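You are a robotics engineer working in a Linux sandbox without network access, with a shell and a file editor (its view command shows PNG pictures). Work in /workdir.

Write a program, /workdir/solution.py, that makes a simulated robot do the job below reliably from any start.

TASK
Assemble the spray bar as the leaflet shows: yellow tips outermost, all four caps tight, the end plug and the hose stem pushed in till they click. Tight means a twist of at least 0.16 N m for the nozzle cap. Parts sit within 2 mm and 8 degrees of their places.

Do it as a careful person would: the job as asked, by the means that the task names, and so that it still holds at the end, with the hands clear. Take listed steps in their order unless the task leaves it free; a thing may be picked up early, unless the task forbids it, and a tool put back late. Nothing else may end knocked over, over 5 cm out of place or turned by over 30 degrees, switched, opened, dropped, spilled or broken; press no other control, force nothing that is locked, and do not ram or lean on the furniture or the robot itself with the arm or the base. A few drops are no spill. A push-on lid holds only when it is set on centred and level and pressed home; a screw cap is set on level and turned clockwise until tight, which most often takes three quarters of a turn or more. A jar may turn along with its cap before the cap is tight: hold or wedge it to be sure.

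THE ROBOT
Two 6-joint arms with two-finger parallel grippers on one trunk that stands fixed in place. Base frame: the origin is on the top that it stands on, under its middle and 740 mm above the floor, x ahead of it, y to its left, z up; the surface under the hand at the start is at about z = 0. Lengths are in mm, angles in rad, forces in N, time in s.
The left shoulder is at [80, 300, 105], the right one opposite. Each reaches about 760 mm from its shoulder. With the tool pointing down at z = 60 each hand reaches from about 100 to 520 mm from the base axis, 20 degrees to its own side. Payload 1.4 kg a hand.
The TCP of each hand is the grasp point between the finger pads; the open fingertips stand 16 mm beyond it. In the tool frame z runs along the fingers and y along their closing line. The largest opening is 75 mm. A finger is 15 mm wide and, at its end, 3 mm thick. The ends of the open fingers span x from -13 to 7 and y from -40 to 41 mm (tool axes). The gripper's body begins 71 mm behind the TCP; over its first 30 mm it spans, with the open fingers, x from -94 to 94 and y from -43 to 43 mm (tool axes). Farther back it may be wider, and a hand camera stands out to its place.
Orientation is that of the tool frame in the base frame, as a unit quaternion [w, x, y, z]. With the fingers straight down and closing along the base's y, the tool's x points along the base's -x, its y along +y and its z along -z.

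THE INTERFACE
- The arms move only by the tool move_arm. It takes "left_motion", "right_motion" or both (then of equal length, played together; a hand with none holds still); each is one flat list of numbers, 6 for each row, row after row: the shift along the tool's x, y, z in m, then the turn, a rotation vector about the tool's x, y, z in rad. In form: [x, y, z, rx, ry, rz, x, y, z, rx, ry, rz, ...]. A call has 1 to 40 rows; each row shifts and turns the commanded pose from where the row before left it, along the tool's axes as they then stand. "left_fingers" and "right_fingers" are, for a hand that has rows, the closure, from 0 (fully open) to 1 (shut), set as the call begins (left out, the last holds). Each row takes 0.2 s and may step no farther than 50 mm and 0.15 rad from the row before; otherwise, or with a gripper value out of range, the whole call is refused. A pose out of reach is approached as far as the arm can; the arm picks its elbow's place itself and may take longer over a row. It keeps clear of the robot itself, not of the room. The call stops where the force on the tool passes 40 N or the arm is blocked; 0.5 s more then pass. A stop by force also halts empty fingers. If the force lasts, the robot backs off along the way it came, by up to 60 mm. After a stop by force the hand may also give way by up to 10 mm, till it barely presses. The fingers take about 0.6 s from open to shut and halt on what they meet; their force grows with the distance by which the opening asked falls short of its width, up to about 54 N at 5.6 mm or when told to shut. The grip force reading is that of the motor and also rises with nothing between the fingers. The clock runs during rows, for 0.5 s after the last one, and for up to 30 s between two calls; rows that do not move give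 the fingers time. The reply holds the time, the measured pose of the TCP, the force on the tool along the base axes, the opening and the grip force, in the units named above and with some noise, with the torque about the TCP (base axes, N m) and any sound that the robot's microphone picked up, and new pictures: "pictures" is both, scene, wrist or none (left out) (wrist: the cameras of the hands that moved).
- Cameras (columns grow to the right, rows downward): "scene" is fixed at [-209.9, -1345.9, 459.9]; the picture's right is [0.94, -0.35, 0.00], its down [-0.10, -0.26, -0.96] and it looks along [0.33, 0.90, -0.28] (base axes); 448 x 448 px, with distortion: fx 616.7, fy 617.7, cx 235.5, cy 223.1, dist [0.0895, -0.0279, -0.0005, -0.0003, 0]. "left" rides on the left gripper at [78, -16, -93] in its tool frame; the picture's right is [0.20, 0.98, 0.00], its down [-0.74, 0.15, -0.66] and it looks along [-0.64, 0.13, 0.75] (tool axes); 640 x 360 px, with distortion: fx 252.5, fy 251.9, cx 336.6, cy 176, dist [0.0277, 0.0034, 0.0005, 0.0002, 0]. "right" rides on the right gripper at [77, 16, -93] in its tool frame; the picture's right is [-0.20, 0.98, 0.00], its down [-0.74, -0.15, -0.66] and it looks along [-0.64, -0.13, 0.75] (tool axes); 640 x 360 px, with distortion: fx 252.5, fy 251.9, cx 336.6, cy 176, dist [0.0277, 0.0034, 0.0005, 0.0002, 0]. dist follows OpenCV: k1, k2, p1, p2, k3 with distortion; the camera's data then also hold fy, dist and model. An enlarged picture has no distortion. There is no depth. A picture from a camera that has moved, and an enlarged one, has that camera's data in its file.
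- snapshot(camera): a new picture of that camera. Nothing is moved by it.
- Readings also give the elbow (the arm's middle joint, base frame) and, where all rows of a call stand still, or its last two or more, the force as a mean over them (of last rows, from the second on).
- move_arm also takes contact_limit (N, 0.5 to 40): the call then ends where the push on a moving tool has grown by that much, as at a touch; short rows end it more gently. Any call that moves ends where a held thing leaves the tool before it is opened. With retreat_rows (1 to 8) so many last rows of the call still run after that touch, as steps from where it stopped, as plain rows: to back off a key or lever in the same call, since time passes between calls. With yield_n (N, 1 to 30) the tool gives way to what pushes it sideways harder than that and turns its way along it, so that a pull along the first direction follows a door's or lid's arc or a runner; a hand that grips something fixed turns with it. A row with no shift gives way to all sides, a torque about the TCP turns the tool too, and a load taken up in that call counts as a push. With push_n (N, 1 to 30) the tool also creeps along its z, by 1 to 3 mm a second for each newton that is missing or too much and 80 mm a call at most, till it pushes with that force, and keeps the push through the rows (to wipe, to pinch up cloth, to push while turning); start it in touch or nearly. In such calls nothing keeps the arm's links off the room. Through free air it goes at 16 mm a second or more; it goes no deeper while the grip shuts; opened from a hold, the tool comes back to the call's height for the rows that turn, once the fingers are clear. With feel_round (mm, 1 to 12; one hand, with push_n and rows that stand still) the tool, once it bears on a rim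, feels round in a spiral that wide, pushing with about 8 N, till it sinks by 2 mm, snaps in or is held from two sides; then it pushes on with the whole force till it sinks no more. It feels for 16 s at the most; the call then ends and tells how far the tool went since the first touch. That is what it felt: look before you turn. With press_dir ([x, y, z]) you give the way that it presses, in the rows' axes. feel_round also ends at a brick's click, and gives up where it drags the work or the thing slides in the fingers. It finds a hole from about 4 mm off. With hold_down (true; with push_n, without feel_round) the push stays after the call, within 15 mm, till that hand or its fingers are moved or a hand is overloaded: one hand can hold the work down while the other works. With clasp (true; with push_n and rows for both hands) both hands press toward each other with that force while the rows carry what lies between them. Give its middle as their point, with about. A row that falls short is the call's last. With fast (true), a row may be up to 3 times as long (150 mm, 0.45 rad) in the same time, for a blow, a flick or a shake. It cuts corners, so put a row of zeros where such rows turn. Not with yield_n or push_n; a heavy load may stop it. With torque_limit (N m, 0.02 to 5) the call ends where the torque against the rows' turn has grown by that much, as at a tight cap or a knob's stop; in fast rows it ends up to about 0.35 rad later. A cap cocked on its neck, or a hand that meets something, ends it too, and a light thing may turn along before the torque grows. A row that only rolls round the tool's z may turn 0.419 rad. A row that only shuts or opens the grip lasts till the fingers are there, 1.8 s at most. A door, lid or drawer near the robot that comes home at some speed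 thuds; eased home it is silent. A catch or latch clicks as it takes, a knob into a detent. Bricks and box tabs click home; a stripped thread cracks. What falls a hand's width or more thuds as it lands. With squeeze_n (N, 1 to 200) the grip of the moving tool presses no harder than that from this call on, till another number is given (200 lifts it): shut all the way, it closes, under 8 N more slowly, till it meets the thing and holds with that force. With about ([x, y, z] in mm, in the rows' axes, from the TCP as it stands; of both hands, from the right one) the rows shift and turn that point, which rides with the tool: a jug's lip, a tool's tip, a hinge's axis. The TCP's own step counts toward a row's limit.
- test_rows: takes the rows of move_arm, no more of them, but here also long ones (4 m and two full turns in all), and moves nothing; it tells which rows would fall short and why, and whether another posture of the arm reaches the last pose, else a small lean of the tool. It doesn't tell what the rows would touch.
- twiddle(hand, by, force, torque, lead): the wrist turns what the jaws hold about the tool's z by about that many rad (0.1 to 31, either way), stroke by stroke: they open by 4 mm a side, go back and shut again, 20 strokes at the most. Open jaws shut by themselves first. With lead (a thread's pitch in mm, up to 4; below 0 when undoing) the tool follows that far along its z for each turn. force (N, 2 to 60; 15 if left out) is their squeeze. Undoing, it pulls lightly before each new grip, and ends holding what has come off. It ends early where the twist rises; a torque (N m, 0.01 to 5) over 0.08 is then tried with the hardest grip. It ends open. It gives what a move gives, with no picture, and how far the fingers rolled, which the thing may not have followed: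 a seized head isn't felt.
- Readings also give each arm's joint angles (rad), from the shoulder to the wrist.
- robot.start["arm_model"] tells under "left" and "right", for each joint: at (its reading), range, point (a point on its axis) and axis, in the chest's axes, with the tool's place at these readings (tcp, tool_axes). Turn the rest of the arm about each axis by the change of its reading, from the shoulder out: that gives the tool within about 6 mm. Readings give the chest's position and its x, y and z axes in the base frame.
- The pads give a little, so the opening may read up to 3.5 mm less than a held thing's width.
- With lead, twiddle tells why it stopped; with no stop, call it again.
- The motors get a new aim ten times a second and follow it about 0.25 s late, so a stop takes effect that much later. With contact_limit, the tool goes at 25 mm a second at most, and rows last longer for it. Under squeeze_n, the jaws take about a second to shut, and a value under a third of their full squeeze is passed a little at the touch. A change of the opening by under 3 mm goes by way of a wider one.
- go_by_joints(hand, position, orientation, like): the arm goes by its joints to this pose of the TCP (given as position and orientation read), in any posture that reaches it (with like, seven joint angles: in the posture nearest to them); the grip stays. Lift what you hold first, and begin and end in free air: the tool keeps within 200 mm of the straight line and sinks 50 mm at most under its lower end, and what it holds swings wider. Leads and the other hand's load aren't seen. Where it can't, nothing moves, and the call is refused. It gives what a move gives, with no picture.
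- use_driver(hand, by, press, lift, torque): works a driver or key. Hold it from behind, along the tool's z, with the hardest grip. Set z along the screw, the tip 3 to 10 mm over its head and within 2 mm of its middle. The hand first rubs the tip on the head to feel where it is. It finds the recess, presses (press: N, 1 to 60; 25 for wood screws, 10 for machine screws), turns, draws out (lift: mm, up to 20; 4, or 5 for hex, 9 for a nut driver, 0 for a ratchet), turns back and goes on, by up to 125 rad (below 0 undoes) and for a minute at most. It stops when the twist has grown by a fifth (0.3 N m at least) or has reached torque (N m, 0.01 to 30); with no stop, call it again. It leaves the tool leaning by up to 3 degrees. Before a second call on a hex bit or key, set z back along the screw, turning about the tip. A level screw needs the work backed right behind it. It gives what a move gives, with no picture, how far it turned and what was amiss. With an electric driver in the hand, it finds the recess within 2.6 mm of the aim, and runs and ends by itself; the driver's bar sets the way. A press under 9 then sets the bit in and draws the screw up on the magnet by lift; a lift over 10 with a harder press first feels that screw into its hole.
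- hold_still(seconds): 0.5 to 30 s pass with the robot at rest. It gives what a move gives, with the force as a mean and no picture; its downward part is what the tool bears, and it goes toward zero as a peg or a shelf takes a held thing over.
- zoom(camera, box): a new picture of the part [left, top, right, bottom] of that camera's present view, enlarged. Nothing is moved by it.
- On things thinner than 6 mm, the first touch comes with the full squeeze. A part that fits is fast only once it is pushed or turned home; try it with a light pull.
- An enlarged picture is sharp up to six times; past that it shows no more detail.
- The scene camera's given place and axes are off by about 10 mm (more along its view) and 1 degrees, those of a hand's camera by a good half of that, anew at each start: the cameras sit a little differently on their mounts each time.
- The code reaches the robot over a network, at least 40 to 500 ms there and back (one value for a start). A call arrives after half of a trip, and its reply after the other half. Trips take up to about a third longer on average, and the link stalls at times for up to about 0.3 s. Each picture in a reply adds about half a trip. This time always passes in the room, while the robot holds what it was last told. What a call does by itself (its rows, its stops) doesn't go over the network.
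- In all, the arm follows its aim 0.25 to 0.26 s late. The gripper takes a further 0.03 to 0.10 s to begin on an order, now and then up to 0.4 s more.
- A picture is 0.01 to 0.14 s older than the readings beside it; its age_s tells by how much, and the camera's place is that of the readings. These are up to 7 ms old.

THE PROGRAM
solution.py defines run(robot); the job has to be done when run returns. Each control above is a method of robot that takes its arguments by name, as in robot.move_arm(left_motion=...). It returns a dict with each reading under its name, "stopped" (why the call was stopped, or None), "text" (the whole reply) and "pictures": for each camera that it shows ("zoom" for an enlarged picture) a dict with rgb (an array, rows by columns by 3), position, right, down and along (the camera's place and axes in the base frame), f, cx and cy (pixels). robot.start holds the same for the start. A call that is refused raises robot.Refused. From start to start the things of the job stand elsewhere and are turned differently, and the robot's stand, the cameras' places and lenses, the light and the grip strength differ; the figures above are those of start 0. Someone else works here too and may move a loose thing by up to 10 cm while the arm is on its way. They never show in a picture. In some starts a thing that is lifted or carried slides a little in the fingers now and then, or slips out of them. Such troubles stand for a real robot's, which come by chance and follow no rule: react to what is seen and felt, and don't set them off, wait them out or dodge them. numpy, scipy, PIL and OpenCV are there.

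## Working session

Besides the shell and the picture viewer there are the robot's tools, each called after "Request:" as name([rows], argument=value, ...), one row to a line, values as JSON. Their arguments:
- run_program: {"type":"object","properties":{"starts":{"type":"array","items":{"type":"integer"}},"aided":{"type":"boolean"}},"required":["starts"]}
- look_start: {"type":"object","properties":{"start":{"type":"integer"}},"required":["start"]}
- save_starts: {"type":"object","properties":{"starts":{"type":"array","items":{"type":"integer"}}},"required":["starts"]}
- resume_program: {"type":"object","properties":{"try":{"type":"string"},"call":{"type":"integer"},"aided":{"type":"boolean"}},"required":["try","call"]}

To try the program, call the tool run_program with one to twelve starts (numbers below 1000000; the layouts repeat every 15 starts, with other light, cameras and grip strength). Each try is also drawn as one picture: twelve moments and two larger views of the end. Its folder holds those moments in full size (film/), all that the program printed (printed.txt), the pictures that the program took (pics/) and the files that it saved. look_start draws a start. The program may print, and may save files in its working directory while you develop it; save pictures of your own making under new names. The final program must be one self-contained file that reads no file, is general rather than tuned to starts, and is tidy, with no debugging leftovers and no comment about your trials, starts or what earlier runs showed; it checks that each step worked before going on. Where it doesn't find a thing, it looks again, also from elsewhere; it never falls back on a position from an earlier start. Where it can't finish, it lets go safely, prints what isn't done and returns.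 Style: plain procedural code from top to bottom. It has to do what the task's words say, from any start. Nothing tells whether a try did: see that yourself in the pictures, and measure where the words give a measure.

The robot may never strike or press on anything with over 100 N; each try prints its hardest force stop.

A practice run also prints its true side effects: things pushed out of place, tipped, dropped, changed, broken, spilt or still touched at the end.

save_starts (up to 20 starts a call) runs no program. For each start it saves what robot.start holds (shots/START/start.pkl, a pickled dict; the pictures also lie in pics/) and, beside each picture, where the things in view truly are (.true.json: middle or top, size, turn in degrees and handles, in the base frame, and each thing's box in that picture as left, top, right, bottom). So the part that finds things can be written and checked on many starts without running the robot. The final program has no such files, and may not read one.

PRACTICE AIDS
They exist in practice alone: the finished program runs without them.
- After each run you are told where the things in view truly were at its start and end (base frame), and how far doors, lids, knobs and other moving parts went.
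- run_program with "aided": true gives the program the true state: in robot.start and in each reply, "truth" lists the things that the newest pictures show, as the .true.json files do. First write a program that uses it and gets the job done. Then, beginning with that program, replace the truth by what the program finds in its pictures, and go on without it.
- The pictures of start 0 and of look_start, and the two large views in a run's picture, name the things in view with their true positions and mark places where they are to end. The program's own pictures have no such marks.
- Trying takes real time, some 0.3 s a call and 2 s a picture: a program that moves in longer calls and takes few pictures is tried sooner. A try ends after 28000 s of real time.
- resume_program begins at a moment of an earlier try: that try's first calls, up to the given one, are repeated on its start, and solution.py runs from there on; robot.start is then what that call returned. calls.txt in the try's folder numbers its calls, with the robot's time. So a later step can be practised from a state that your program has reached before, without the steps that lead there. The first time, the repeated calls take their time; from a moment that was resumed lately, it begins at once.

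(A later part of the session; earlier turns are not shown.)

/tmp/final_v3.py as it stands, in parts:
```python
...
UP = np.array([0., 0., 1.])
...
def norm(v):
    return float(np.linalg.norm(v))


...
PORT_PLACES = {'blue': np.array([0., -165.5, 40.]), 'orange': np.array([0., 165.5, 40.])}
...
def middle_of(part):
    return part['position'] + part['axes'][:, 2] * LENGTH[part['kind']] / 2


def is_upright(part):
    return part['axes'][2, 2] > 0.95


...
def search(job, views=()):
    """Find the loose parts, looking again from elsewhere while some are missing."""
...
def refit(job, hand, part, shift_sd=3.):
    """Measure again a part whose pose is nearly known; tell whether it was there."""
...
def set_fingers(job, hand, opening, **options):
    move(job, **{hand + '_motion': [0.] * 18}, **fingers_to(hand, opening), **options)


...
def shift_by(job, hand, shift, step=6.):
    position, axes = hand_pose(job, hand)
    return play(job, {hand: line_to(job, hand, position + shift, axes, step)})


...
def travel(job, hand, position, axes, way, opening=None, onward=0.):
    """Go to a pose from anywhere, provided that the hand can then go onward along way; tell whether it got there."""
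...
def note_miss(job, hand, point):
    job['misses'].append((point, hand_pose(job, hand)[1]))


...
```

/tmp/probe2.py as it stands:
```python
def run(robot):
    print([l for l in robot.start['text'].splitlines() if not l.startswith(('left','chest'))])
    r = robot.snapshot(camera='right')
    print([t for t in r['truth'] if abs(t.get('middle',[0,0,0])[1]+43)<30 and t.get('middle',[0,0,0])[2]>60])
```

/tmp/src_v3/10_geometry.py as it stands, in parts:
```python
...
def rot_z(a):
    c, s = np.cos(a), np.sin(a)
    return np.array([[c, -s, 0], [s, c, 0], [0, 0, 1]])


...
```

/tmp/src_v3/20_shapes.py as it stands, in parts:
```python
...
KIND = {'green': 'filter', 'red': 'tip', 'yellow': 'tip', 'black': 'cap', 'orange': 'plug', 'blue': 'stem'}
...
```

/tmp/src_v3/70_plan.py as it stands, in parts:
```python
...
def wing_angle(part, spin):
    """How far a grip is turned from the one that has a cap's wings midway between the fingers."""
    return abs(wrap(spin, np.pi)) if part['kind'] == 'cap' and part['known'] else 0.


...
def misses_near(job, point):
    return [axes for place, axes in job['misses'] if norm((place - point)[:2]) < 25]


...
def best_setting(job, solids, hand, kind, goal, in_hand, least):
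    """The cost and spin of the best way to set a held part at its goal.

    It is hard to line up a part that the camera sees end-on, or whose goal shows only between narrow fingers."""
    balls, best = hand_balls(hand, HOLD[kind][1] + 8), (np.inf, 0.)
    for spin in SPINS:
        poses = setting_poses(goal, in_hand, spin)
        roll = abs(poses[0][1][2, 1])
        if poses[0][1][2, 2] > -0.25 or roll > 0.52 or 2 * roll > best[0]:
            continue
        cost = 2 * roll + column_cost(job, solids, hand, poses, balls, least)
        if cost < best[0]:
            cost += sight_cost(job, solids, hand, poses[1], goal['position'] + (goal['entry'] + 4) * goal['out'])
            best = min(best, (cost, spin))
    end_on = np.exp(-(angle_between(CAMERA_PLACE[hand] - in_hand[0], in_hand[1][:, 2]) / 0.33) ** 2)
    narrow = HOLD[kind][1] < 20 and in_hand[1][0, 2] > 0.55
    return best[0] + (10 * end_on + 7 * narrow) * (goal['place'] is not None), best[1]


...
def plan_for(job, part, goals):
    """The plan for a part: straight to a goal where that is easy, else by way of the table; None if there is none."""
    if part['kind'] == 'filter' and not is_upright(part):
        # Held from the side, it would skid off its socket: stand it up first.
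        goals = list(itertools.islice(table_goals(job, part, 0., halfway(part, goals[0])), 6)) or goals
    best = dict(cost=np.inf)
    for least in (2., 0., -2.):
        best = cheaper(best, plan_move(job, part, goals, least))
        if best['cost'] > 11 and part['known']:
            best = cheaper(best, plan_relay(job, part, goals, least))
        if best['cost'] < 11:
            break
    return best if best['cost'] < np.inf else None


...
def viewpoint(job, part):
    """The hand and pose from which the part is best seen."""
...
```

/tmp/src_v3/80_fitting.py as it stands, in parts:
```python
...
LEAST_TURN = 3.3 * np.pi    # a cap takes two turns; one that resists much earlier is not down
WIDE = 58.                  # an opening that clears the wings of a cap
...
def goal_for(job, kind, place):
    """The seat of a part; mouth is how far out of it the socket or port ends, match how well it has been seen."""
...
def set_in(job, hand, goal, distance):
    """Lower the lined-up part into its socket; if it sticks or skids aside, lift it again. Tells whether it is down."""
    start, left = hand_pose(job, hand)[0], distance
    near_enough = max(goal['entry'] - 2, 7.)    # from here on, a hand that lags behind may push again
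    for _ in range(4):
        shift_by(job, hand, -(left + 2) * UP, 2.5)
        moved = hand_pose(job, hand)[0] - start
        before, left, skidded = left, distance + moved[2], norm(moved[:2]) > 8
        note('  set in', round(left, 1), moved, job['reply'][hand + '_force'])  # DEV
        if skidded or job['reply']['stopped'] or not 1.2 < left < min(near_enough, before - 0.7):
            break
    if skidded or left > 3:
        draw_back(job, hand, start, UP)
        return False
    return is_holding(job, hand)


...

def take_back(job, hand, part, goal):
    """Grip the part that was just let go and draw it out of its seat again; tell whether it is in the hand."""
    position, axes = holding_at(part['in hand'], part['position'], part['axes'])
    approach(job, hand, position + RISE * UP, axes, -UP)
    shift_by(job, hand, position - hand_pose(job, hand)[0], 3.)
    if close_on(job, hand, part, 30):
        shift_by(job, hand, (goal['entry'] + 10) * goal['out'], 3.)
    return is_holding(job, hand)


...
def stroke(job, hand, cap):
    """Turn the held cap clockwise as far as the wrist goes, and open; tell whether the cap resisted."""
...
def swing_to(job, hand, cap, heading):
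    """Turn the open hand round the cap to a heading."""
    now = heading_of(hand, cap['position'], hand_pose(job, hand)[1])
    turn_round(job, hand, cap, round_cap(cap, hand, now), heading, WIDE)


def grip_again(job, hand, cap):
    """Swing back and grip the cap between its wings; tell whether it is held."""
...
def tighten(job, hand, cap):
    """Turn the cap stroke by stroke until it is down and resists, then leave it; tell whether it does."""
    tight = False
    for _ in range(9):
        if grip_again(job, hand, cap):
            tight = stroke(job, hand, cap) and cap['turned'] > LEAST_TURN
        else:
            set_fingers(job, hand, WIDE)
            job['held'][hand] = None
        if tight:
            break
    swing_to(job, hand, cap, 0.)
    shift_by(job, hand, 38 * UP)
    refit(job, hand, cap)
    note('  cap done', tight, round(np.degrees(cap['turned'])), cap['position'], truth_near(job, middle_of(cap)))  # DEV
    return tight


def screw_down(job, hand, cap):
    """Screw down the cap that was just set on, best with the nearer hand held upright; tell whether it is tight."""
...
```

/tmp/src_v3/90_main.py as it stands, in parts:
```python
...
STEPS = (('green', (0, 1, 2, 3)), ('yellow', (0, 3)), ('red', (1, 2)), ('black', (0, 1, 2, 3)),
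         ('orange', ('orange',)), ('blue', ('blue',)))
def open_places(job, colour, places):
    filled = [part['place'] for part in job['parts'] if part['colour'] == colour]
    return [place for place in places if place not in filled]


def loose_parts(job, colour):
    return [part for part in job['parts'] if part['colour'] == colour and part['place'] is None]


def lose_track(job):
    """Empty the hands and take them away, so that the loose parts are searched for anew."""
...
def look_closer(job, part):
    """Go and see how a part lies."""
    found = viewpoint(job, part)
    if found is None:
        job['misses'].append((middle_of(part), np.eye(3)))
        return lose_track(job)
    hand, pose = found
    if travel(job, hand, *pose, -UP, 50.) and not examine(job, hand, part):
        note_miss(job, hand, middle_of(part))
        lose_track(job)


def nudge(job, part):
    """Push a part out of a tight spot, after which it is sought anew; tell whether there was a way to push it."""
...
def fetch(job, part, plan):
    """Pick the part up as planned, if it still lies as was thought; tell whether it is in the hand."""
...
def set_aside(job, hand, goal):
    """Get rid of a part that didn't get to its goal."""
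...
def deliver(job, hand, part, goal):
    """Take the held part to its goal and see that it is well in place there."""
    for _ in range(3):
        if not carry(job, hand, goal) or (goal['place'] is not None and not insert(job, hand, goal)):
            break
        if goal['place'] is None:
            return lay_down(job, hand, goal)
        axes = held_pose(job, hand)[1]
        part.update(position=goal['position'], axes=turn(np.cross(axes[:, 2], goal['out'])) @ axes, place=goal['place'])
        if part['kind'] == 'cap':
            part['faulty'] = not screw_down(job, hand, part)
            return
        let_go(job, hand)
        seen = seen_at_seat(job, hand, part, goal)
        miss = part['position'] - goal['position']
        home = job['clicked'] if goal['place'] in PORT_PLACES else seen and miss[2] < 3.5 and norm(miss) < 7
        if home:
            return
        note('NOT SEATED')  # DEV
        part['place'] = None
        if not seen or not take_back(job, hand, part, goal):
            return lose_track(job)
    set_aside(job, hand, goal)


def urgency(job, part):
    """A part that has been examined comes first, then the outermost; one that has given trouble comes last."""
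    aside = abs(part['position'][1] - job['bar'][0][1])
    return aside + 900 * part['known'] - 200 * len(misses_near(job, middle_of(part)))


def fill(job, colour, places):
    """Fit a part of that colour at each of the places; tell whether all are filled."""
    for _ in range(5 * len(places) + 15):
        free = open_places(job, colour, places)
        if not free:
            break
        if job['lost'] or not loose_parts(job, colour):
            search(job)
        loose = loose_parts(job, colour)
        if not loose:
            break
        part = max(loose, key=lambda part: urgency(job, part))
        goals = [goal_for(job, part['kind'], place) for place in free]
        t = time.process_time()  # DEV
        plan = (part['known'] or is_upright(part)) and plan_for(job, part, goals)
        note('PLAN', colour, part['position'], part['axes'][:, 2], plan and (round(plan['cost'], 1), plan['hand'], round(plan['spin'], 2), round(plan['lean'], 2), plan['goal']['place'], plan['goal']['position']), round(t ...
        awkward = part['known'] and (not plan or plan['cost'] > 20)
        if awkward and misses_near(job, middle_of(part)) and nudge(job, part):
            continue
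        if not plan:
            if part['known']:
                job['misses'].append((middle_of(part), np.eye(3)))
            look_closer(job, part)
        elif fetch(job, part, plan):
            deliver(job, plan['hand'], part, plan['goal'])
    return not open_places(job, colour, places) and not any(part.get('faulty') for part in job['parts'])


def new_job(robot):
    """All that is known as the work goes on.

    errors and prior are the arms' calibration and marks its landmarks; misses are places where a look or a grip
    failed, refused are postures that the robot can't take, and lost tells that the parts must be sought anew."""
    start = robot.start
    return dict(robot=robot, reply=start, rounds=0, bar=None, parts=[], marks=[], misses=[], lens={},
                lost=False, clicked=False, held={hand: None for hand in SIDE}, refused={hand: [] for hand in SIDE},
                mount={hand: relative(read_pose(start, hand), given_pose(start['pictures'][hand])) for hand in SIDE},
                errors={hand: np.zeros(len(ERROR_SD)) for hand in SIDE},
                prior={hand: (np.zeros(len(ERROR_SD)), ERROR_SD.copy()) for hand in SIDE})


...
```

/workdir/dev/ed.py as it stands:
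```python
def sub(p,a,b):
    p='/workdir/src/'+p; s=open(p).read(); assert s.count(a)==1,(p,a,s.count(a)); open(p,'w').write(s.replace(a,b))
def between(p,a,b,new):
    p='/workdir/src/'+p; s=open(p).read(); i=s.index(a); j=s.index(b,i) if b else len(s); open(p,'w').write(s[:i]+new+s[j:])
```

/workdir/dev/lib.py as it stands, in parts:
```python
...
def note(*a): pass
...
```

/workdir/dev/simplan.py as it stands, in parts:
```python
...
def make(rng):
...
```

Request:
resume_program(try="049_start197", call=390, aided=true)

```text
start 197: the program ran to its end; ended at 892 s after 1 calls; force stops 0; side effects: sb cap1 is still touched; picture: runs/054_start197/film.png
truly, at the start (base frame, mm): tip filter middle [286.0, 68.0, 15.0], turned 149.0 degrees; spray tip middle [338.0, -462.0, 11.0], turned 30.0 degrees; tip filter middle [167.0, -126.0, 15.0], turned 161.0 degrees; spray tip middle [151.0, -210.0, 11.0], turned -129.0 degrees; tip filter middle [368.0, 144.0, 15.0], turned -34.0 degrees; spray tip middle [138.0, -254.0, 11.0], turned -58.0 degrees; tip filter middle [270.0, -250.0, 15.0], turned -134.0 degrees; spray tip middle [280.0, -86.0, 11.0], turned -69.0 degrees; nozzle cap middle [275.0, -142.0, 11.0], turned 82.0 degrees; nozzle cap middle [101.0, -502.0, 11.0], turned -12.0 degrees; nozzle cap middle [269.0, -342.0, 11.0], turned 139.0 degrees; end plug middle [403.0, 8.0, 10.0], turned -105.0 degrees; hose stem middle [332.0, -389.0, 10.0], turned 118.0 degrees; spray bar leaflet middle [566.0, -284.0, 133.0], turned -86.0 degrees
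truly, at the end (base frame, mm): spray tip middle [340.0, -277.0, 89.0], turned -165.0 degrees; spray tip middle [340.0, -121.0, 89.0], turned -23.0 degrees; tip filter middle [340.0, -43.0, 69.0], turned -47.0 degrees; spray tip middle [339.0, -199.0, 89.0], turned -135.0 degrees; spray tip middle [340.0, -42.0, 89.0], turned -113.0 degrees; nozzle cap middle [340.0, -121.0, 79.0], turned 150.0 degrees; nozzle cap middle [340.0, -42.0, 116.0], turned 76.0 degrees; nozzle cap middle [340.0, -277.0, 79.0], turned 67.0 degrees; nozzle cap middle [340.0, -199.0, 79.0], turned 176.0 degrees; end plug middle [403.0, 8.0, 10.0], turned -105.0 degrees; hose stem middle [332.0, -389.0, 10.0], turned 118.0 degrees; spray bar leaflet middle [566.0, -284.0, 133.0], turned -86.0 degrees
['time_s: 891.4', 'right_position: [335.9, -43.0, 128.4]', 'right_orientation: [0.278, -0.345, 0.888, 0.121]', 'right_force: [0.8, -0.3, 0.9]', 'right_mean force: [0.76, -0.19, 1.06]', 'right_moment: [0.01, 0.02, 0.02]', 'right_width: 28.9', 'right_finger_force: 25.8', 'right_joint angles: [0.74, 0.01, 0.0, 1.876, 0.639, 1.548, 0.007]', 'right_elbow: [75.3, -284.3, 371.9]', "right joints allow a turn about the tool's z of: [2.094, -2.094]"]
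[]
```

Request:
resume_program(try="049_start197", call=394, aided=true)

```text
start 197: the program ran to its end; ended at 903 s after 1 calls; force stops 0; side effects: sb cap1 is still touched; picture: runs/055_start197/film.png
truly, at the start (base frame, mm): tip filter middle [286.0, 68.0, 15.0], turned 149.0 degrees; spray tip middle [338.0, -462.0, 11.0], turned 30.0 degrees; tip filter middle [167.0, -126.0, 15.0], turned 161.0 degrees; spray tip middle [151.0, -210.0, 11.0], turned -129.0 degrees; tip filter middle [368.0, 144.0, 15.0], turned -34.0 degrees; spray tip middle [138.0, -254.0, 11.0], turned -58.0 degrees; tip filter middle [270.0, -250.0, 15.0], turned -134.0 degrees; spray tip middle [280.0, -86.0, 11.0], turned -69.0 degrees; nozzle cap middle [275.0, -142.0, 11.0], turned 82.0 degrees; nozzle cap middle [101.0, -502.0, 11.0], turned -12.0 degrees; nozzle cap middle [269.0, -342.0, 11.0], turned 139.0 degrees; end plug middle [403.0, 8.0, 10.0], turned -105.0 degrees; hose stem middle [332.0, -389.0, 10.0], turned 118.0 degrees; spray bar leaflet middle [566.0, -284.0, 133.0], turned -86.0 degrees
truly, at the end (base frame, mm): spray tip middle [340.0, -277.0, 89.0], turned -165.0 degrees; spray tip middle [340.0, -121.0, 89.0], turned -23.0 degrees; spray tip middle [339.0, -199.0, 89.0], turned -135.0 degrees; spray tip middle [341.0, -45.0, 90.0], turned -171.0 degrees; nozzle cap middle [340.0, -121.0, 79.0], turned 150.0 degrees; nozzle cap middle [341.0, -47.0, 88.0], turned -15.0 degrees; nozzle cap middle [340.0, -277.0, 79.0], turned 67.0 degrees; nozzle cap middle [340.0, -199.0, 79.0], turned 176.0 degrees; end plug middle [403.0, 8.0, 10.0], turned -105.0 degrees; hose stem middle [332.0, -389.0, 10.0], turned 118.0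 degrees; spray bar leaflet middle [566.0, -284.0, 133.0], turned -86.0 degrees
['time_s: 902.7', 'right_position: [340.2, -40.4, 98.9]', 'right_orientation: [0.291, 0.396, 0.864, -0.112]', 'right_force: [-0.2, -0.8, 4.3]', 'right_mean force: [-1.59, -3.14, 3.17]', 'right_moment: [0.02, 0.02, 0.03]', 'right_width: 28.9', 'right_finger_force: 25.8', 'right_joint angles: [0.913, 0.464, 0.0, 1.381, 1.398, 2.197, 1.805]', 'right_elbow: [143.3, -190.3, 343.9]', "right joints allow a turn about the tool's z of: [0.175, -4.014]"]
[]
```

```bash
cd /workdir; cp solution.py /tmp/probe2.py; cp /tmp/final_v3.py solution.py; cat src/65_identify.py
```

```text
# ---------------------------------------------------------------- a part seen from close by

def pointing(axis):
    """Axes whose z lies along a level axis, with y level too."""
    level = unit(np.cross(UP, axis))
    return np.c_[np.cross(level, unit(axis)), level, unit(axis)]


def silhouette(view, pieces):
    mask = np.zeros(view['size'], np.uint8)
    for piece in pieces:
        cv2.fillConvexPoly(mask, np.int32(np.round(hull_of(view, piece)[1])), 1)
    return mask > view['hidden']


def overlap(a, b):
    return (a & b).sum() / max((a | b).sum(), 1)


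def patch_near(view, colour, place, reach):
    """The mask and middle of the patch of that colour which lies nearest to the line of sight to a place."""
    least, most = SPOT[colour][1:]
    blobs = [blob for blob in colour_blobs(view)
             if blob['colour'] == colour and 0.5 * least < blob_size(view, blob, place[2]) < 1.1 * most]
    blob = min(blobs, key=lambda b: norm(on_level(view, b['pixel'], place[2]) - place), default=None)
    if blob is None or norm(on_level(view, blob['pixel'], place[2]) - place) > reach:
        return None, None
    mask = cv2.fillPoly(np.zeros(view['size'], np.uint8), [blob['contour']], 1) > view['hidden']
    return (mask, np.argwhere(mask).mean(0)[::-1]) if mask.any() else (None, None)


def mesh_evidence(view, position, axes):
    """The share of a filter's grey body that shows detail, which the bare table doesn't."""
    grey = cv2.GaussianBlur(view['rgb'].mean(2), (0, 0), 1.2)
    detail = np.hypot(*np.gradient(grey)) > 0.004
    body, ring = (silhouette(view, placed([piece], position, axes)) for piece in SHAPE['filter'])
    body &= ~ndimage.binary_dilation(ring, iterations=8)
    return detail[body].sum() / (body.sum() + 50)


def orifice_fits(view, colour, position, axes):
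    """Whether the dark orifice of a tip shows if its end faces the camera, and only then."""
    end = position + LENGTH['tip'] * axes[:, 2]
    facing = unit(view['place'] - end) @ axes[:, 2]
    middle, ring = (sample(tint(view, colour), project(view, end + round_piece((radius, 0), sides=8) @ axes.T))
                    for radius in (0.5, 2.5))
    return abs(facing) < 0.4 or (facing > 0) == (middle.min() < 0.5 * np.median(ring))


def coloured_pose(view, colour, place, hiding):
    """The pose of the coloured part near that place, standing or lying, or None."""
    mask, pixel = patch_near(view, colour, place, 35.)
    if mask is None:
        return None
    kind, shape, guesses, fits = KIND[colour], layers_of(colour)[0][0], [], []
    for axes in [axes for tilt in RESTING_TILTS[kind] for axes in attitudes_at(tilt, 16)]:
        middle = axes @ np.vstack(shape).mean(0)
        level = middle[2] - lowest_point(kind, axes)
        position = on_level(view, pixel, level) - middle
        for _ in range(3):
            drawn = cv2.moments(np.uint8(silhouette(view, placed(shape, position, axes))))
            if drawn['m00']:
                centre = np.array([drawn['m10'], drawn['m01']]) / drawn['m00']
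                position = position + on_level(view, pixel, level) - on_level(view, centre, level)
        guesses.append((overlap(mask, silhouette(view, placed(shape, position, axes))), position, axes))
    for _, position, axes in sorted(guesses, key=lambda guess: -guess[0])[:7]:
        loose = (0.005, 0.005, 0.001) if abs(axes[2, 2]) > 0.9 else (0.3, 0.02, 0.03)
        fit = fit_shape(view, layers_of(colour), position, axes, 5., loose, 3., hiding)
        fit['score'] = (fit['match'] + 2 * overlap(mask, silhouette(view, placed(shape, fit['position'], fit['axes'])))
                        - 0.01 * abs(fit['position'][2] - position[2]))
        if kind == 'filter':
            fit['score'] += 0.5 * mesh_evidence(view, fit['position'], fit['axes'])
        if kind == 'tip':
            fit['score'] += 0.4 * orifice_fits(view, colour, fit['position'], fit['axes'])
        fits.append(fit)
    return max(fits, key=lambda fit: fit['score'], default=None)


def with_wings(view, position, axes, hiding):
    """A cap's axes, turned about z till its wings lie where the picture shows them."""
    body, dark = placed(SHAPE['cap'][:1], position, axes), tint(view, 'black')
    step = 0.8 * view['f'][0] / norm(position - view['place'])

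    def contrast(turned):
        points, normals = outline(view, SHAPE['cap'][1:], position, turned, body + hiding, 3.)
        pixels = project(view, points @ turned.T + position)
        inner, outer = (sample(dark, pixels + side * step * normals) for side in (-1, 1))
        return np.clip(inner - outer - 0.06, -0.1, 0.1).sum()

    return max((axes @ rot_z(angle) for angle in np.arange(-HALF, HALF, 0.045)), key=contrast)


def cap_spots(view, place, hiding):
    """The three spots near a place where the outlines of a cap best meet sharp edges."""
    step = 0.8 * view['f'][0] / norm(place - view['place'])
    covered = cv2.dilate(np.uint8(silhouette(view, hiding)) | view['hidden'], np.ones((int(5 * step),) * 2))
    spots, score = table_grid(place, (20, 20), 1., 0), 0.
    for shape in (SHAPE['cap'][:1], CAP_HOLE):
        points, normals = outline(dict(view, hidden=0 * covered), shape, place, np.eye(3))
        pixels = project(view, spots[:, :, None] + points)
        inner, outer = (sample(tint(view, 'black'), pixels + side * step * normals) for side in (-1, 1))
        fall = np.abs(inner - outer) if shape is CAP_HOLE else inner - outer
        free = in_picture(view, pixels) & (sample(covered, pixels) == 0)
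        score += (np.clip(fall - 0.02, -0.03, 0.08) * free).sum(2) / max(len(points), 1)
    peaks = score == ndimage.maximum_filter(score, 7)
    return spots[peaks][np.argsort(-score[peaks])[:3]]


def cap_pose(view, place, hiding):
    """The pose of the cap near that place."""
    body = [(shape[:1], *rest) for shape, *rest in layers_of('black')]
    fits = [fit_shape(view, body, spot, np.eye(3), 4., 0.005, 2.5, hiding)
            for spot in cap_spots(view, place * [1, 1, 0], hiding)]
    fit = max(fits, key=lambda fit: fit['match'] * fit['seen'])
    axes = with_wings(view, fit['position'], fit['axes'], hiding)
    return fit_shape(view, layers_of('black'), fit['position'], axes, 2., (0.005, 0.005, 0.03), 1.5, hiding)


def own_fingers(job, view):
    hand = view['hand']
    return placed(finger_shape(job['reply'][hand + '_width']), *true_hand(hand, job['errors'][hand], view['q']))


def examine(job, hand, part):
    """Find how the part lies; tell whether it was there."""
    place, is_cap = middle_of(part), part['kind'] == 'cap'
    around = place + (LENGTH[part['kind']] / 2 + 6) * np.vstack([np.eye(3), -np.eye(3)])
    view = view_past(job, hand, around, 16., place, part)
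    fingers = own_fingers(job, view)
    fit = cap_pose(view, place, fingers) if is_cap else coloured_pose(view, part['colour'], place, fingers)
    show(view, 'examine', fit and [(layers_of(part['colour']), fit)])  # DEV
    note(' examined', fit and (fit['position'], fit['axes'][:, 2], round(fit['match'], 2)), truth_near(job, place))  # DEV
    if fit is None or fit['match'] < (0.62 if is_cap else 0.55):
        return False
    part.update(position=fit['position'], axes=fit['axes'], known=True)
    return True


def refit(job, hand, part, shift_sd=3.):
    """Measure again a part whose pose is nearly known; tell whether it was there."""
    layers = layers_of(part['colour'])
    if part['place'] is not None:
        shape, colour, _, high = layers[0]
        layers = [(shape, colour, {'tip': 5, 'plug': 13, 'stem': 13}.get(part['kind'], 0), high)]
    view = view_past(job, hand, body_of(part), 6., middle_of(part), part)
    loose = (0.004, 0.004, 0.15 if part['kind'] == 'cap' else 0.02)
    for reach in (3.5, 7.):
        fit = fit_shape(view, layers, part['position'], part['axes'], shift_sd, loose, reach, own_fingers(job, view))
        if fit['match'] > 0.55:
            part.update(position=fit['position'], axes=fit['axes'])
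            break
    show(view, 'refit', [(layers, fit)])  # DEV
    return fit['match'] > 0.55
```

```bash
cd /workdir; grep -n "^def \|^[A-Z_]* = " src/30_pictures.py src/35_spots.py | cut -c1-170; grep -n "def colour_blobs" -B22 -A22 src/35_spots.py; grep -n "def search" -A28 src/6*.py | cut -d- -f3- ; cat dev/simplan.py
```

```text
src/30_pictures.py:3:def white_of(rgb):
src/30_pictures.py:11:def project(view, points):
src/30_pictures.py:20:def sight(view, pixel):
src/30_pictures.py:26:def on_level(view, pixel, z):
src/30_pictures.py:31:def sample(image, pixels):
src/30_pictures.py:35:def in_picture(view, pixels, border=2):
src/30_pictures.py:40:TINT = {'green': (-.5, 1, -.5), 'red': (1, -.5, -.5), 'yellow': (.5, .5, -1), 'brass': (1, 0, -1),
src/30_pictures.py:44:def tint(view, colour):
src/30_pictures.py:56:def inside_hull(hull, pixels, margin):
src/30_pictures.py:62:def hull_of(view, points):
src/30_pictures.py:68:def outline(view, shape, position, axes, hiding=(), spacing=None):
src/30_pictures.py:96:def find_edges(view, colour, pixels, normals, reach):
src/30_pictures.py:112:def fit_shape(view, layers, position, axes, shift_sd, turn_sd, reach, hiding):
src/35_spots.py:3:def colour_blobs(view):
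src/35_spots.py:29:def blob_size(view, blob, z):
1-
2-
3:def colour_blobs(view):
4-    """Patches of the parts' colours: colour, middle (pixels), area (pixels), outline, whether wholly in view."""
5-    hue, full, bright = cv2.split(cv2.cvtColor(cv2.GaussianBlur(view['rgb'], (0, 0), 0.6), cv2.COLOR_RGB2HSV))
6-    lit = bright > 0.1
7-    masks = {'green': lit & (hue > 100) & (hue < 170) & (full > 0.3),
8-             'red': lit & ((hue > 340) | (hue < 10)) & (full > 0.45),
9-             'orange': lit & (hue >= 10) & (hue < 26) & (full > 0.55),
10-             'yellow': (bright > 0.2) & (hue >= 26) & (hue < 62) & (full > 0.4),
11-             'blue': lit & (hue > 205) & (hue < 240) & (full > 0.5)}
12-    found = []
13-    for colour, mask in masks.items():
14-        for contour in cv2.findContours(mask.astype(np.uint8), cv2.RETR_EXTERNAL, cv2.CHAIN_APPROX_NONE)[0]:
15-            if len(contour) < 12:
16-                continue
17-            left, top, wide, high = cv2.boundingRect(contour)
18-            window = (slice(top, top + high), slice(left, left + wide))
19-            filled = cv2.drawContours(np.zeros((high, wide), np.uint8), [contour], -1, 1, -1, offset=(-left, -top))
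20-            own = (filled > 0) & mask[window]
21-            dull = (np.median(hue[window][own]) - 41) / 5 + (np.percentile(full[window][own], 70) - 0.7) / 0.12 <= 0
22-            rows, columns = np.nonzero(filled)
23-            found.append(dict(colour='brass' if colour == 'yellow' and dull else colour, area=len(rows),
24-                              pixel=np.array([columns.mean() + left, rows.mean() + top]), contour=contour[:, 0],
25-                              whole=bool(in_picture(view, contour[:, 0], 0).all())))
src/62_find.py:140:def search(job, views=()):
    """Find the loose parts, looking again from elsewhere while some are missing."""
    views = list(views) or look_round(job)
    for _ in range(2):
        if list_parts(job, views):
            break
        views += look_round(job)
    else:
        list_parts(job, views)
    job['lost'] = False


def map_station(job):
    """Calibrate the arms and find the bar, the leaflet and the parts; tell whether the bar was found."""
    views = []
    for _ in range(3):
        views += look_round(job)
        calibrate(job, views)
        job['bar'] = find_bar(job)
        if job['bar']:
            job['leaflet'] = find_leaflet(job, views)
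            search(job, views)
            return True
    return False
exec(open('/workdir/dev/lib.py').read())
out=pickle.load(open('/tmp/lay.pkl','rb'))
pool={}
for s,(bar,P) in out.items():
    for t in P: pool.setdefault(t['name'],[]).append((t['centre'][0],t['centre'][1]-bar[0][1]))
base=pickle.load(open('/workdir/runs/027_start41/job.pkl','rb'))
is_allowed=lambda job,hand,position,axes: position[0]>60 or abs(position[1])>200 or axes[0,2]<0.1
NAME={'filter':'tip filter','tip':'spray tip','cap':'nozzle cap','plug':'end plug','stem':'hose stem'}
def make(rng):
    by=rng.uniform(-350,350); job=dict(base,parts=[],misses=[],refused={h:[] for h in SIDE},held={h:None for h in SIDE})
    job['errors']={h:base['errors'][h]*0+rng.normal(size=len(ERROR_SD))*ERROR_SD*0.7 for h in SIDE}
    job['bar']=(np.array([340,by,0.]),np.eye(3)); job['leaflet']=(np.array([rng.uniform(480,520),by+rng.uniform(-110,110),0]),rot_z(rng.uniform(-.18,.18))@rot_y(0.6))
    solids=[np.array(c) for c in zip(*fixed_solids(job)[1:])]
    for colour,places in STEPS:
        kind=KIND[colour]
        for _ in places:
            while True:
                x,dy=pool[NAME[kind]][rng.integers(len(pool[NAME[kind]]))]; p=np.array([x,by+dy,0])+np.r_[rng.normal(size=2)*12,0]
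                f=min(norm(p[:2]-[60,y]) for y in(300,-300))
                if 95<f<545 and norm(p)>115 and all(norm(p[:2]-middle_of(q)[:2])>36 for q in job['parts']) and distances(solids,(p+8*UP)[None]).min()>(22 if kind in('filter','tip') else 30): break
            tilt=RESTING_TILTS[kind][0]
            if kind=='filter' and rng.random()<0.04: tilt=1.41
            if kind=='tip' and rng.random()<0.06: tilt=1.82
            axes=rot_z(rng.uniform(0,6.28))@rot_y(tilt)
            pos=(p-axes[:,2]*LENGTH[kind]/2)*[1,1,0]-lowest_point(kind,axes)*UP
            job['parts'].append(dict(kind=kind,colour=colour,position=pos,axes=axes,known=True,place=None))
    return job
if __name__=='__main__':
  for seed in range(int(sys.argv[1]),int(sys.argv[2])):
    job=make(np.random.default_rng(seed)); rep=[]; t0=time.time()
    for colour,places in STEPS:
        for n in range(len(places)+8):
            free=open_places(job,colour,places)
            if not free: break
            part=max(loose_parts(job,colour),key=lambda p: abs(p['position'][1]-job['bar'][0][1])-200*len(misses_near(job,middle_of(p))))
            plan=plan_for(job,part,[goal_for(job,KIND[colour],pl) for pl in free])
            if not plan:
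                rep.append(f"NONE {colour} {middle_of(part).round()} z{part['axes'][:,2].round(1)}"); job['misses'].append((middle_of(part),np.eye(3)))
                if len(misses_near(job,middle_of(part)))>1: part.update(place=free[0],position=goal_for(job,KIND[colour],free[0])['position'],axes=goal_for(job,KIND[colour],free[0])['axes'])
                continue
            g=plan['goal']
            if plan['cost']>11: rep.append(f"{colour} {plan['cost']:.0f} {middle_of(part)[:2].round()}{'' if is_upright(part) else 'L'}{'>t' if g['place'] is None else ''}")
            part.update(position=g['position'],axes=g['axes'],place=g['place'])
        if open_places(job,colour,places): rep.append('LOOP '+colour)
    print(seed,'bar',round(job['bar'][0][1]),round(time.time()-t0),rep,flush=True)
```

```bash
cd /workdir; grep -n "def list_parts" -A26 src/62_find.py | cut -d- -f2-; sed -n 112,145p src/30_pictures.py; cat > solution.py <<'P'
import numpy as np
from scipy.spatial.transform import Rotation
def run(robot):
    w,x,y,z = robot.start['right_orientation']
    up = Rotation.from_quat([x,y,z,w]).as_matrix().T @ [0,0,0.003]
    r = robot.move_arm(right_motion=[*up,0,0,0]*13)
    print(r['right_position'], r['right_width'])
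    robot.hold_still(seconds=2)
P
```

```text
126:def list_parts(job, views):
    """Note the loose parts that the views show; tell whether those still needed are all among them."""
    found = coloured_parts(job, views) + dark_parts(job, views)
    found.sort(key=lambda item: -item[2] * 0.75 ** len(misses_near(job, item[1])))
    job['parts'], complete = [part for part in job['parts'] if part['place'] is not None], True
    for colour, places in STEPS:
        needed = len(open_places(job, colour, places))
        own = [supposed_part(colour, place) for other, place, _ in found if other == colour][:needed]
        job['parts'] += own
        complete &= len(own) == needed
        note(colour, needed, [(place.round(), round(n, 1)) for other, place, n in found if other == colour][:6])  # DEV
    return complete


def search(job, views=()):
    """Find the loose parts, looking again from elsewhere while some are missing."""
    views = list(views) or look_round(job)
    for _ in range(2):
        if list_parts(job, views):
            break
        views += look_round(job)
    else:
        list_parts(job, views)
    job['lost'] = False


def map_station(job):
def fit_shape(view, layers, position, axes, shift_sd, turn_sd, reach, hiding):
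    """Move a pose until its outlines lie on the picture's edges.

    layers holds (shape, colour, lowest z, highest z of the outline to use), the hindmost first. shift_sd (base
    axes) and turn_sd (the part's axes) tell how far the pose may stray. Returns the pose, the share of the
    outline that lies on an edge (match) and the length of that share in mm (seen)."""
    start, start_axes = position, axes
    position, axes = np.array(position, float), np.array(axes, float)
    scale = view['f'][0] / max((position - view['place']) @ view['axes'][:, 2], 30.)
    weight = 1 / np.r_[np.broadcast_to(shift_sd, 3), np.broadcast_to(turn_sd, 3)] ** 2
    noise = max(0.25, 0.08 * scale)
    for shrink in (1., 0.7, 0.45, 0.3, 0.2, 0.15):
        span = max(reach * shrink * scale, 0.7 * scale, 2.)
        edges = []
        for k, (shape, colour, low, high) in enumerate(layers):
            in_front = [piece for layer in layers[k + 1:] for piece in placed(layer[0], position, axes)]
            point, normal = outline(view, shape, position, axes, [*hiding, *in_front])
            within = (point[:, 2] >= low) & (point[:, 2] <= high)
            point, normal = point[within], normal[within]
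            if len(point):
                colour = 'lit or shaded green' if colour == 'green' and shrink > 0.4 else colour
                offset, fall = find_edges(view, colour, project(view, point @ axes.T + position), normal, span)
                usual = np.clip(np.percentile(fall, 70), 0.004, 0.03)
                edges.append((point, normal, offset, np.clip(fall / usual * 3, 0, 1) ** 2 * (fall > 0.002)))
        if sum(len(edge[0]) for edge in edges) < 8:
            return dict(position=start, axes=start_axes, match=0., seen=0.)
        points, normals, offsets, falls = map(np.concatenate, zip(*edges))
        pixels = project(view, points @ axes.T + position)
        moved = [points @ axes.T + position + 0.01 * e for e in np.eye(3)]
        moved += [points @ (axes @ turn(1e-3 * e)).T + position for e in np.eye(3)]
        slope = np.stack([((project(view, m) - pixels) * normals).sum(1) for m in moved], 1) / ([0.01] * 3 + [1e-3] * 3)
        strayed = np.r_[position - start, turn_vector(start_axes.T @ axes)]
        change, tolerance = np.zeros(6), max(span / 3, 2.5 * noise)
        for _ in range(4):
```

Request:
resume_program(try="049_start197", call=393)

```text
start 197: the program ran to its end; ended at 905 s after 2 calls; force stops 0; side effects: sb cap1 is still touched; picture: runs/056_start197/film.png
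truly, at the start (base frame, mm): tip filter middle [286.0, 68.0, 15.0], turned 149.0 degrees; spray tip middle [338.0, -462.0, 11.0], turned 30.0 degrees; tip filter middle [167.0, -126.0, 15.0], turned 161.0 degrees; spray tip middle [151.0, -210.0, 11.0], turned -129.0 degrees; tip filter middle [368.0, 144.0, 15.0], turned -34.0 degrees; spray tip middle [138.0, -254.0, 11.0], turned -58.0 degrees; tip filter middle [270.0, -250.0, 15.0], turned -134.0 degrees; spray tip middle [280.0, -86.0, 11.0], turned -69.0 degrees; nozzle cap middle [275.0, -142.0, 11.0], turned 82.0 degrees; nozzle cap middle [101.0, -502.0, 11.0], turned -12.0 degrees; nozzle cap middle [269.0, -342.0, 11.0], turned 139.0 degrees; end plug middle [403.0, 8.0, 10.0], turned -105.0 degrees; hose stem middle [332.0, -389.0, 10.0], turned 118.0 degrees; spray bar leaflet middle [566.0, -284.0, 133.0], turned -86.0 degrees
truly, at the end (base frame, mm): spray tip middle [340.0, -277.0, 89.0], turned -165.0 degrees; spray tip middle [340.0, -121.0, 89.0], turned -23.0 degrees; tip filter middle [340.0, -43.0, 69.0], turned -47.0 degrees; spray tip middle [339.0, -199.0, 89.0], turned -135.0 degrees; spray tip middle [340.0, -42.0, 89.0], turned -113.0 degrees; nozzle cap middle [340.0, -121.0, 79.0], turned 150.0 degrees; nozzle cap middle [340.0, -40.0, 111.0], turned 76.0 degrees; nozzle cap middle [340.0, -277.0, 79.0], turned 67.0 degrees; nozzle cap middle [340.0, -199.0, 79.0], turned 176.0 degrees; end plug middle [403.0, 8.0, 10.0], turned -105.0 degrees; hose stem middle [332.0, -389.0, 10.0], turned 118.0 degrees; spray bar leaflet middle [566.0, -284.0, 133.0], turned -86.0 degrees
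[335.6, -41.2, 123.0] 28.9
```

```bash
cd /workdir; cp /tmp/final_v3.py solution.py
```

```text
(no output)
```

```bash
cd /workdir; python - <<'P'
exec(open('dev/ed.py').read())
sub('70_plan.py','''    It is hard to line up a part that the camera sees end-on, or whose goal shows only between narrow fingers."""''',
'''    It is hard to line up a part that the camera sees end-on, or whose goal shows only between narrow fingers, and
    a hand that leans far skids as it presses a cap down."""''')
sub('70_plan.py','''    return best[0] + (10 * end_on + 7 * narrow) * (goal['place'] is not None), best[1]''',
'''    skids = kind == 'cap' and abs(in_hand[1][0, 2]) > 0.37
    return best[0] + (10 * end_on + 7 * narrow + 10 * skids) * (goal['place'] is not None), best[1]''')
sub('70_plan.py','''        if best['cost'] > 11 and part['known']:''','''        if best['cost'] > (6 if part['kind'] == 'cap' else 11) and part['known']:''')
sub('80_fitting.py','''    if skidded or left > 3:
''','''    perched = goal['kind'] == 'cap' and left > 1.5 and norm(moved[:2]) > 2    # on the rim, beside the thread
    if skidded or perched or left > 3:
''')
sub('80_fitting.py','''def take_back(job, hand, part, goal):''','''def is_gone(job, part):
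    """Whether a part that was fitted fails to show at its seat from two sides."""
    for _ in range(2):
        found = viewpoint(job, part)
        if not found or not travel(job, found[0], *found[1], -UP, 50.) or refit(job, found[0], part):
            return False
        note_miss(job, found[0], middle_of(part))
    return True


def check_socket(job, place):
    """See from the top down whether the parts fitted at a socket are still there; one that is gone is loose again."""
    for kind in ('cap', 'tip', 'filter'):
        for part in job['parts']:
            if (part['kind'], part['place']) == (kind, place):
                note('CHECK', kind, place)  # DEV
                if not is_gone(job, part):
                    return
                note('GONE', kind, place)  # DEV
                part['place'], job['lost'] = None, True


def take_back(job, hand, part, goal):''')
between('80_fitting.py','''    tight = False
    for _ in range(9):''','''    swing_to(job, hand, cap, 0.)
    shift_by(job, hand, 38 * UP)''','''    tight = False
    for _ in range(9):
        if not grip_again(job, hand, cap):
            set_fingers(job, hand, WIDE)
            job['held'][hand] = None
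            break
        tight = stroke(job, hand, cap) and cap['turned'] > LEAST_TURN
        if tight:
            break
''')
sub('90_main.py','''            part['faulty'] = not screw_down(job, hand, part)
            return
''','''            if not screw_down(job, hand, part):
                check_socket(job, goal['place'])
                part['faulty'] = part['place'] is not None
            return
''')
sub('90_main.py','''            return lose_track(job)
    set_aside(job, hand, goal)
''','''            return lose_track(job)
    set_aside(job, hand, goal)
    if goal['place'] is not None:
        check_socket(job, goal['place'])
''')
between('90_main.py','def fill(job','def new_job','''def work_on(job, colour, free):
    """Make one try at fitting a part of that colour at a free place; tell whether there was a part to try with."""
    if job['lost'] or not loose_parts(job, colour):
        search(job)
    loose = loose_parts(job, colour)
    if not loose:
        return False
    part = max(loose, key=lambda part: urgency(job, part))
    goals = [goal_for(job, part['kind'], place) for place in free]
    t = time.process_time()  # DEV
    plan = (part['known'] or is_upright(part)) and plan_for(job, part, goals)
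    note('PLAN', colour, part['position'], part['axes'][:, 2], plan and (round(plan['cost'], 1), plan['hand'], round(plan['spin'], 2), round(plan['lean'], 2), plan['goal']['place'], plan['goal']['position']), round(time.process_time() - t, 1))  # DEV
    awkward = part['known'] and (not plan or plan['cost'] > 20)
    if awkward and misses_near(job, middle_of(part)) and nudge(job, part):
        return True
    if not plan:
        if part['known']:
            job['misses'].append((middle_of(part), np.eye(3)))
        look_closer(job, part)
    elif fetch(job, part, plan):
        deliver(job, plan['hand'], part, plan['goal'])
    return True


def next_step(job):
    """The colour and the open places of the first step that isn't done; None if all are, or a slack cap bars it."""
    for colour, places in STEPS:
        if colour in PORT_PLACES and any(part.get('faulty') for part in job['parts']):
            break
        if open_places(job, colour, places):
            return colour, open_places(job, colour, places)
    return None


''')
sub('90_main.py','''    for colour, places in STEPS:
        if not fill(job, colour, places):
            break
''','''    tries_left = {colour: 5 * len(places) + 15 for colour, places in STEPS}
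    step = next_step(job)
    while step and tries_left[step[0]] and work_on(job, *step):
        tries_left[step[0]] -= 1
        step = next_step(job)
''')
P
dev/build.sh; awk 'length>120' solution.py; cp /tmp/final_v3.py solution.py
cat dev/lib.py | head -30; cat dev/logger.py; cat dev/stage.py | head -46
```

```text
2238 lines
import glob,pickle,sys,time
sys.path.insert(0,'/workdir/dev')
for f in sorted(glob.glob('/workdir/src/*.py')): exec(compile(open(f).read(),f,'exec'))
from mont import mont
np.set_printoptions(precision=2, suppress=True, linewidth=170)
def note(*a): pass
def show(*a): pass
def truth_near(*a): pass
def load(d):
    L=pickle.load(open(glob.glob('/workdir/runs/'+d)[0]+'/log.pkl','rb'))
    for n,k,r in L:
        for p in r.get('pictures',{}).values():
            if p['rgb'].ndim<3: p['rgb']=cv2.imdecode(p['rgb'],1)
    return L
def rawview(p,white=None):
    rgb=p['rgb']; white=white_of(rgb) if white is None else white
    return dict(size=rgb.shape[:2],rgb=rgb.astype(np.float32)*np.float32(0.6/white),white=white,place=np.array(p['position'],float),axes=Rotation.from_matrix(np.array([p['right'],p['down'],p['along']],float).T).as_matrix(),
        f=np.array([p['f'],p.get('fy',p['f'])],float),centre=np.array([p['cx'],p['cy']],float),dist=np.array(p.get('dist',np.zeros(5)),float),cache={})
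def img(v): return np.ascontiguousarray(np.clip(v['rgb']*255,0,255).astype(np.uint8))
def draw(im,v,shape,p,R,col=(255,0,255),hiding=(),k=1):
    pts,_=outline(v,shape,p,R,hiding)
    for u in project(v,pts@R.T+p): cv2.circle(im,tuple(np.round(((u+.5)*k-.5)*8).astype(int)),8,col,-1,cv2.LINE_AA,3)
    return im
def frame(axis,spin=0.):
    z=unit(axis); x=np.cross([0,1.,0],z) if abs(z[2])>0.9 else np.cross(UP,z); x=unit(x)
    return np.c_[x,np.cross(z,x),z]@rot_z(spin)
def views(L):
    out=[]; wh={}
    for i,(n,k,r) in enumerate(L):
        for c,p in r.get('pictures',{}).items():

import pickle, traceback, time
np.set_printoptions(precision=1, suppress=True, linewidth=250, legacy='1.25')
class Log:
    def __init__(s,robot): s.r=robot; s.log=[('start',{},robot.start)]; s.start=robot.start; s.Refused=robot.Refused; s.truth=robot.start.get('truth',[])
    def __getattr__(s,n):
        f=getattr(s.r,n)
        def g(**k):
            r=f(**k); keep=dict(r)
            if 'pictures' in r: keep['pictures']={c:dict(p,rgb=cv2.imencode('.jpg',p['rgb'],[cv2.IMWRITE_JPEG_QUALITY,97,cv2.IMWRITE_JPEG_SAMPLING_FACTOR,cv2.IMWRITE_JPEG_SAMPLING_FACTOR_444])[1]) for c,p in r['pictures'].items()}
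            if r.get('truth'): s.truth=r['truth']
            s.log.append((n,k,keep))
            ex=[l for l in r['text'].split('\n') if n=='move_arm' and not l.startswith(('left_','right_','left joints','right joints','chest','time_s'))]
            if ex: note('   >>',[l[:130] for l in ex])
            return r
        return g
def slim(job): return {k:v for k,v in job.items() if k not in ('robot','reply','views')}
def truth_near(job,p):
    T=[t for t in job['robot'].truth if norm(np.array(t['centre'])-p)<35]
    return [(t['name'][-6:],[round(c) for c in t['centre']],t['tilt']) for t in T]
def main(job): assemble(job); report(job)
def run(robot):
    robot=Log(robot); JOB[0]=dict(robot=robot); job=new_job(robot); JOB[0]=job
    try: main(job)
    except Exception: print(traceback.format_exc()[-1200:])
    finally:
        pickle.dump(robot.log,open('log.pkl','wb')); pickle.dump(slim(job),open('job.pkl','wb')); pickle.dump(FITS,open('fits.pkl','wb'))
SHOWN=[0]; JOB=[None]; FITS=[]
def note(*a): open('notes.txt','a').write('%d '%(len(JOB[0]['robot'].log)-1)+' '.join(str(x) for x in a)+'\n')
def show(view,name,fits,hiding=()):
    im=np.ascontiguousarray(np.clip(view['rgb']**0.8*255,0,255).astype(np.uint8)); t=''
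    if 'hidden' in view: cv2.drawContours(im,cv2.findContours(view['hidden'],cv2.RETR_LIST,cv2.CHAIN_APPROX_SIMPLE)[0],-1,(0,255,255),1)
    for layers,fit in fits or []:
        t+=' %.2f'%fit['match']
        for k,(sh,col,lo,hi) in enumerate(layers):
            p,_=outline(view,sh,fit['position'],fit['axes'],list(hiding)+[q for l in layers[k+1:] for q in placed(l[0],fit['position'],fit['axes'])]); p=p[(p[:,2]>=lo)&(p[:,2]<=hi)]
            for u in project(view,p@fit['axes'].T+fit['position']): cv2.circle(im,tuple(np.round(u*8).astype(int).tolist()),12,(255,0,255),-1,cv2.LINE_AA,3)
    n=len(JOB[0]['robot'].log)-1
    FITS.append(dict(i=n,name=name,colours=[l[1] for l in fits[0][0]] if fits else None,fit=fits[0][1] if fits else None,hiding=[np.float32(h) for h in hiding],place=view['place'],axes=view['axes'],
                     hidden=cv2.imencode('.png',view['hidden'])[1] if 'hidden' in view else None))
    cv2.putText(im,'%d %s%s'%(n,name,t),(5,25),0,0.9,(255,0,255),2); SHOWN[0]+=1
    cv2.imwrite('dbg_%03d_%03d_%s.jpg'%(SHOWN[0],n,name),im[...,::-1],[cv2.IMWRITE_JPEG_QUALITY,80])


def stage(job, colour, target):
    part = min(loose_parts(job, colour), key=lambda p: norm(p['position'] - target))
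    kind = part['kind']; look_closer(job, part)
    side = np.sign(target[1] - job['bar'][0][1])
    for n in range(4):
        solids = [c[1:] for c in room(job, part)]
        spots = [target + [dx, side * dy, 0] for dx, dy in ((-42, 5), (42, 5), (-35, 30), (35, 30), (0, 45))]
        goals = [dict(place=None, position=resting_at(kind, s, a), axes=a, out=UP, entry=10.) for s in spots for a in attitudes_at(RESTING_TILTS[kind][0], 8)]
        goals = [g for g in goals if distances(solids, body_of(dict(part, **g))).min() > 6]
        plan = plan_move(job, part, goals, 2.)
        note('STAGE', colour, plan['cost'])
        if plan['cost'] == np.inf: return False
        if fetch(job, part, plan):
            deliver(job, plan['hand'], part, plan['goal']); break
    else: return False
    for n in range(2):
        look_closer(job, part)
        if not part['known'] or job['lost'] or norm((middle_of(part) - target)[:2]) < 9: break
        tilts = [np.eye(3)] + [turn(angle * rot_z(heading)[:, 0]) for angle in (0.45,) for heading in SPINS[::3]]
        opts = []
        for hand, spin, tilt in itertools.product(SIDE, SPINS[::2], tilts):
            axes = tilt @ tool_axes(spin, 0.)
            if joints_for(job, hand, middle_of(part), axes) is not None:
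                opts += [(norm((middle_of(part) + (e - s) * (1 - 4 / norm(e - s)) - target)[:2]) + 0.05 * c, hand, axes, s, e) for c, s, e in any_nudges(job, part, hand, axes)]
        if not opts: break
        _, hand, axes, s, e = min(opts, key=lambda o: o[0]); thought = part['position']
        note('STAGE push', middle_of(part), e - s)
        if not travel(job, hand, s - 45 * axes[:, 2], axes, axes[:, 2], NEARLY_SHUT, 45.): break
        refit(job, hand, part)
        for stop in (s, e, s): play(job, {hand: line_to(job, hand, stop + part['position'] - thought, axes, 3.)})
        shift_by(job, hand, -45 * axes[:, 2]); part['position'] = part['position'] + (e - s) * (1 - 4 / norm(e - s))
    note('STAGED', middle_of(part), truth_near(job, middle_of(part)))
    lose_track(job)
    return True


def main(job):
    map_station(job)
    for colour in ('orange', 'blue'):
        side = 1 if colour == 'orange' else -1
        if job['lost']: search(job)
        stage(job, colour, job['bar'][0] + job['bar'][1] @ [0, side * 166, 0])
        note('FILLED', colour, fill(job, colour, (colour,)))
```

```bash
cd /workdir; cat > dev/simcaps.py <<'P'
exec(open('/workdir/dev/simplan.py').read().split("if __name__=='__main__':")[0])
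import collections
C=collections.Counter()
for seed in range(int(sys.argv[1]),int(sys.argv[2])):
    job=make(np.random.default_rng(seed)); rep=[]
    for colour,places in STEPS[:3]:
        for part,pl in zip(loose_parts(job,colour),places):
            g=goal_for(job,KIND[colour],pl); part.update(position=g['position'],axes=g['axes'],place=pl)
    colour,places=STEPS[3]
    for n in range(14):
        free=open_places(job,colour,places)
        if not free: break
        part=max(loose_parts(job,colour),key=lambda p: abs(p['position'][1]-job['bar'][0][1])+900*p.get('relayed',0))
        plan=plan_for(job,part,[goal_for(job,'cap',pl) for pl in free])
        if not plan: rep.append('NONE'); break
        g=plan['goal']; rep.append(f"{plan['cost']:.1f}/{plan['lean']}/w{wing_angle(part,plan['spin']):.1f}{'>t' if g['place'] is None else ''}")
        part.update(position=g['position'],axes=g['axes']@rot_z(seed+n),place=g['place'],relayed=1)
    print(seed,rep,'LOOP' if open_places(job,colour,places) else '',flush=True)
P
nproc; for a in 0 15 30 45; do (timeout 500 python dev/simcaps.py $a $((a+15)) > /tmp/sc_$a.txt 2>&1 &) ; done; sleep 100; cat /tmp/sc_{0,15,30,45}.txt | wc -l; cat /tmp/sc_{0,15,30,45}.txt | grep ">t\|NONE\|LOOP\|0\.45\|/0\.6/\|w0\.[6-9]\|w1\|Error"
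```

```text
2
50
2 ['2.9/0.3/w0.0', '3.0/0.3/w0.3', '1.4/0.15/w0.0', '3.4/-0.2/w0.3>t', '2.1/0.15/w0.0'] 
5 ['2.8/0.15/w0.0', '1.9/0.3/w0.3>t', '2.2/0.15/w0.0', '1.5/0.15/w0.0', '1.7/0.15/w0.0'] 
10 ['1.6/0.15/w0.0', '3.2/0.0/w0.3', '4.1/0.0/w0.0', '3.0/-0.2/w0.5>t', '2.4/0.15/w0.0'] 
17 ['2.1/0.15/w0.0', '2.4/0.15/w0.0', '2.1/0.15/w0.0', '3.5/0.45/w0.0>t', '2.3/0.15/w0.0'] 
23 ['2.7/0.15/w0.0', '5.0/0.3/w0.0', '0.8/0.15/w0.0>t', '2.4/0.15/w0.0', '1.4/0.15/w0.0'] 
44 ['1.1/0.15/w0.0>t', '1.7/0.15/w0.0', '1.4/0.15/w0.0', '2.4/0.15/w0.5', '2.5/0.15/w0.3'] 
46 ['2.6/0.3/w0.0', '1.9/0.3/w0.3>t', '1.9/0.15/w0.0', '2.4/0.15/w0.0', '2.2/0.15/w0.0'] 
54 ['4.0/0.3/w0.0', '0.8/0.15/w0.0>t', '1.9/0.15/w0.0', '2.2/0.15/w0.0', '5.6/0.3/w0.5'] 
```

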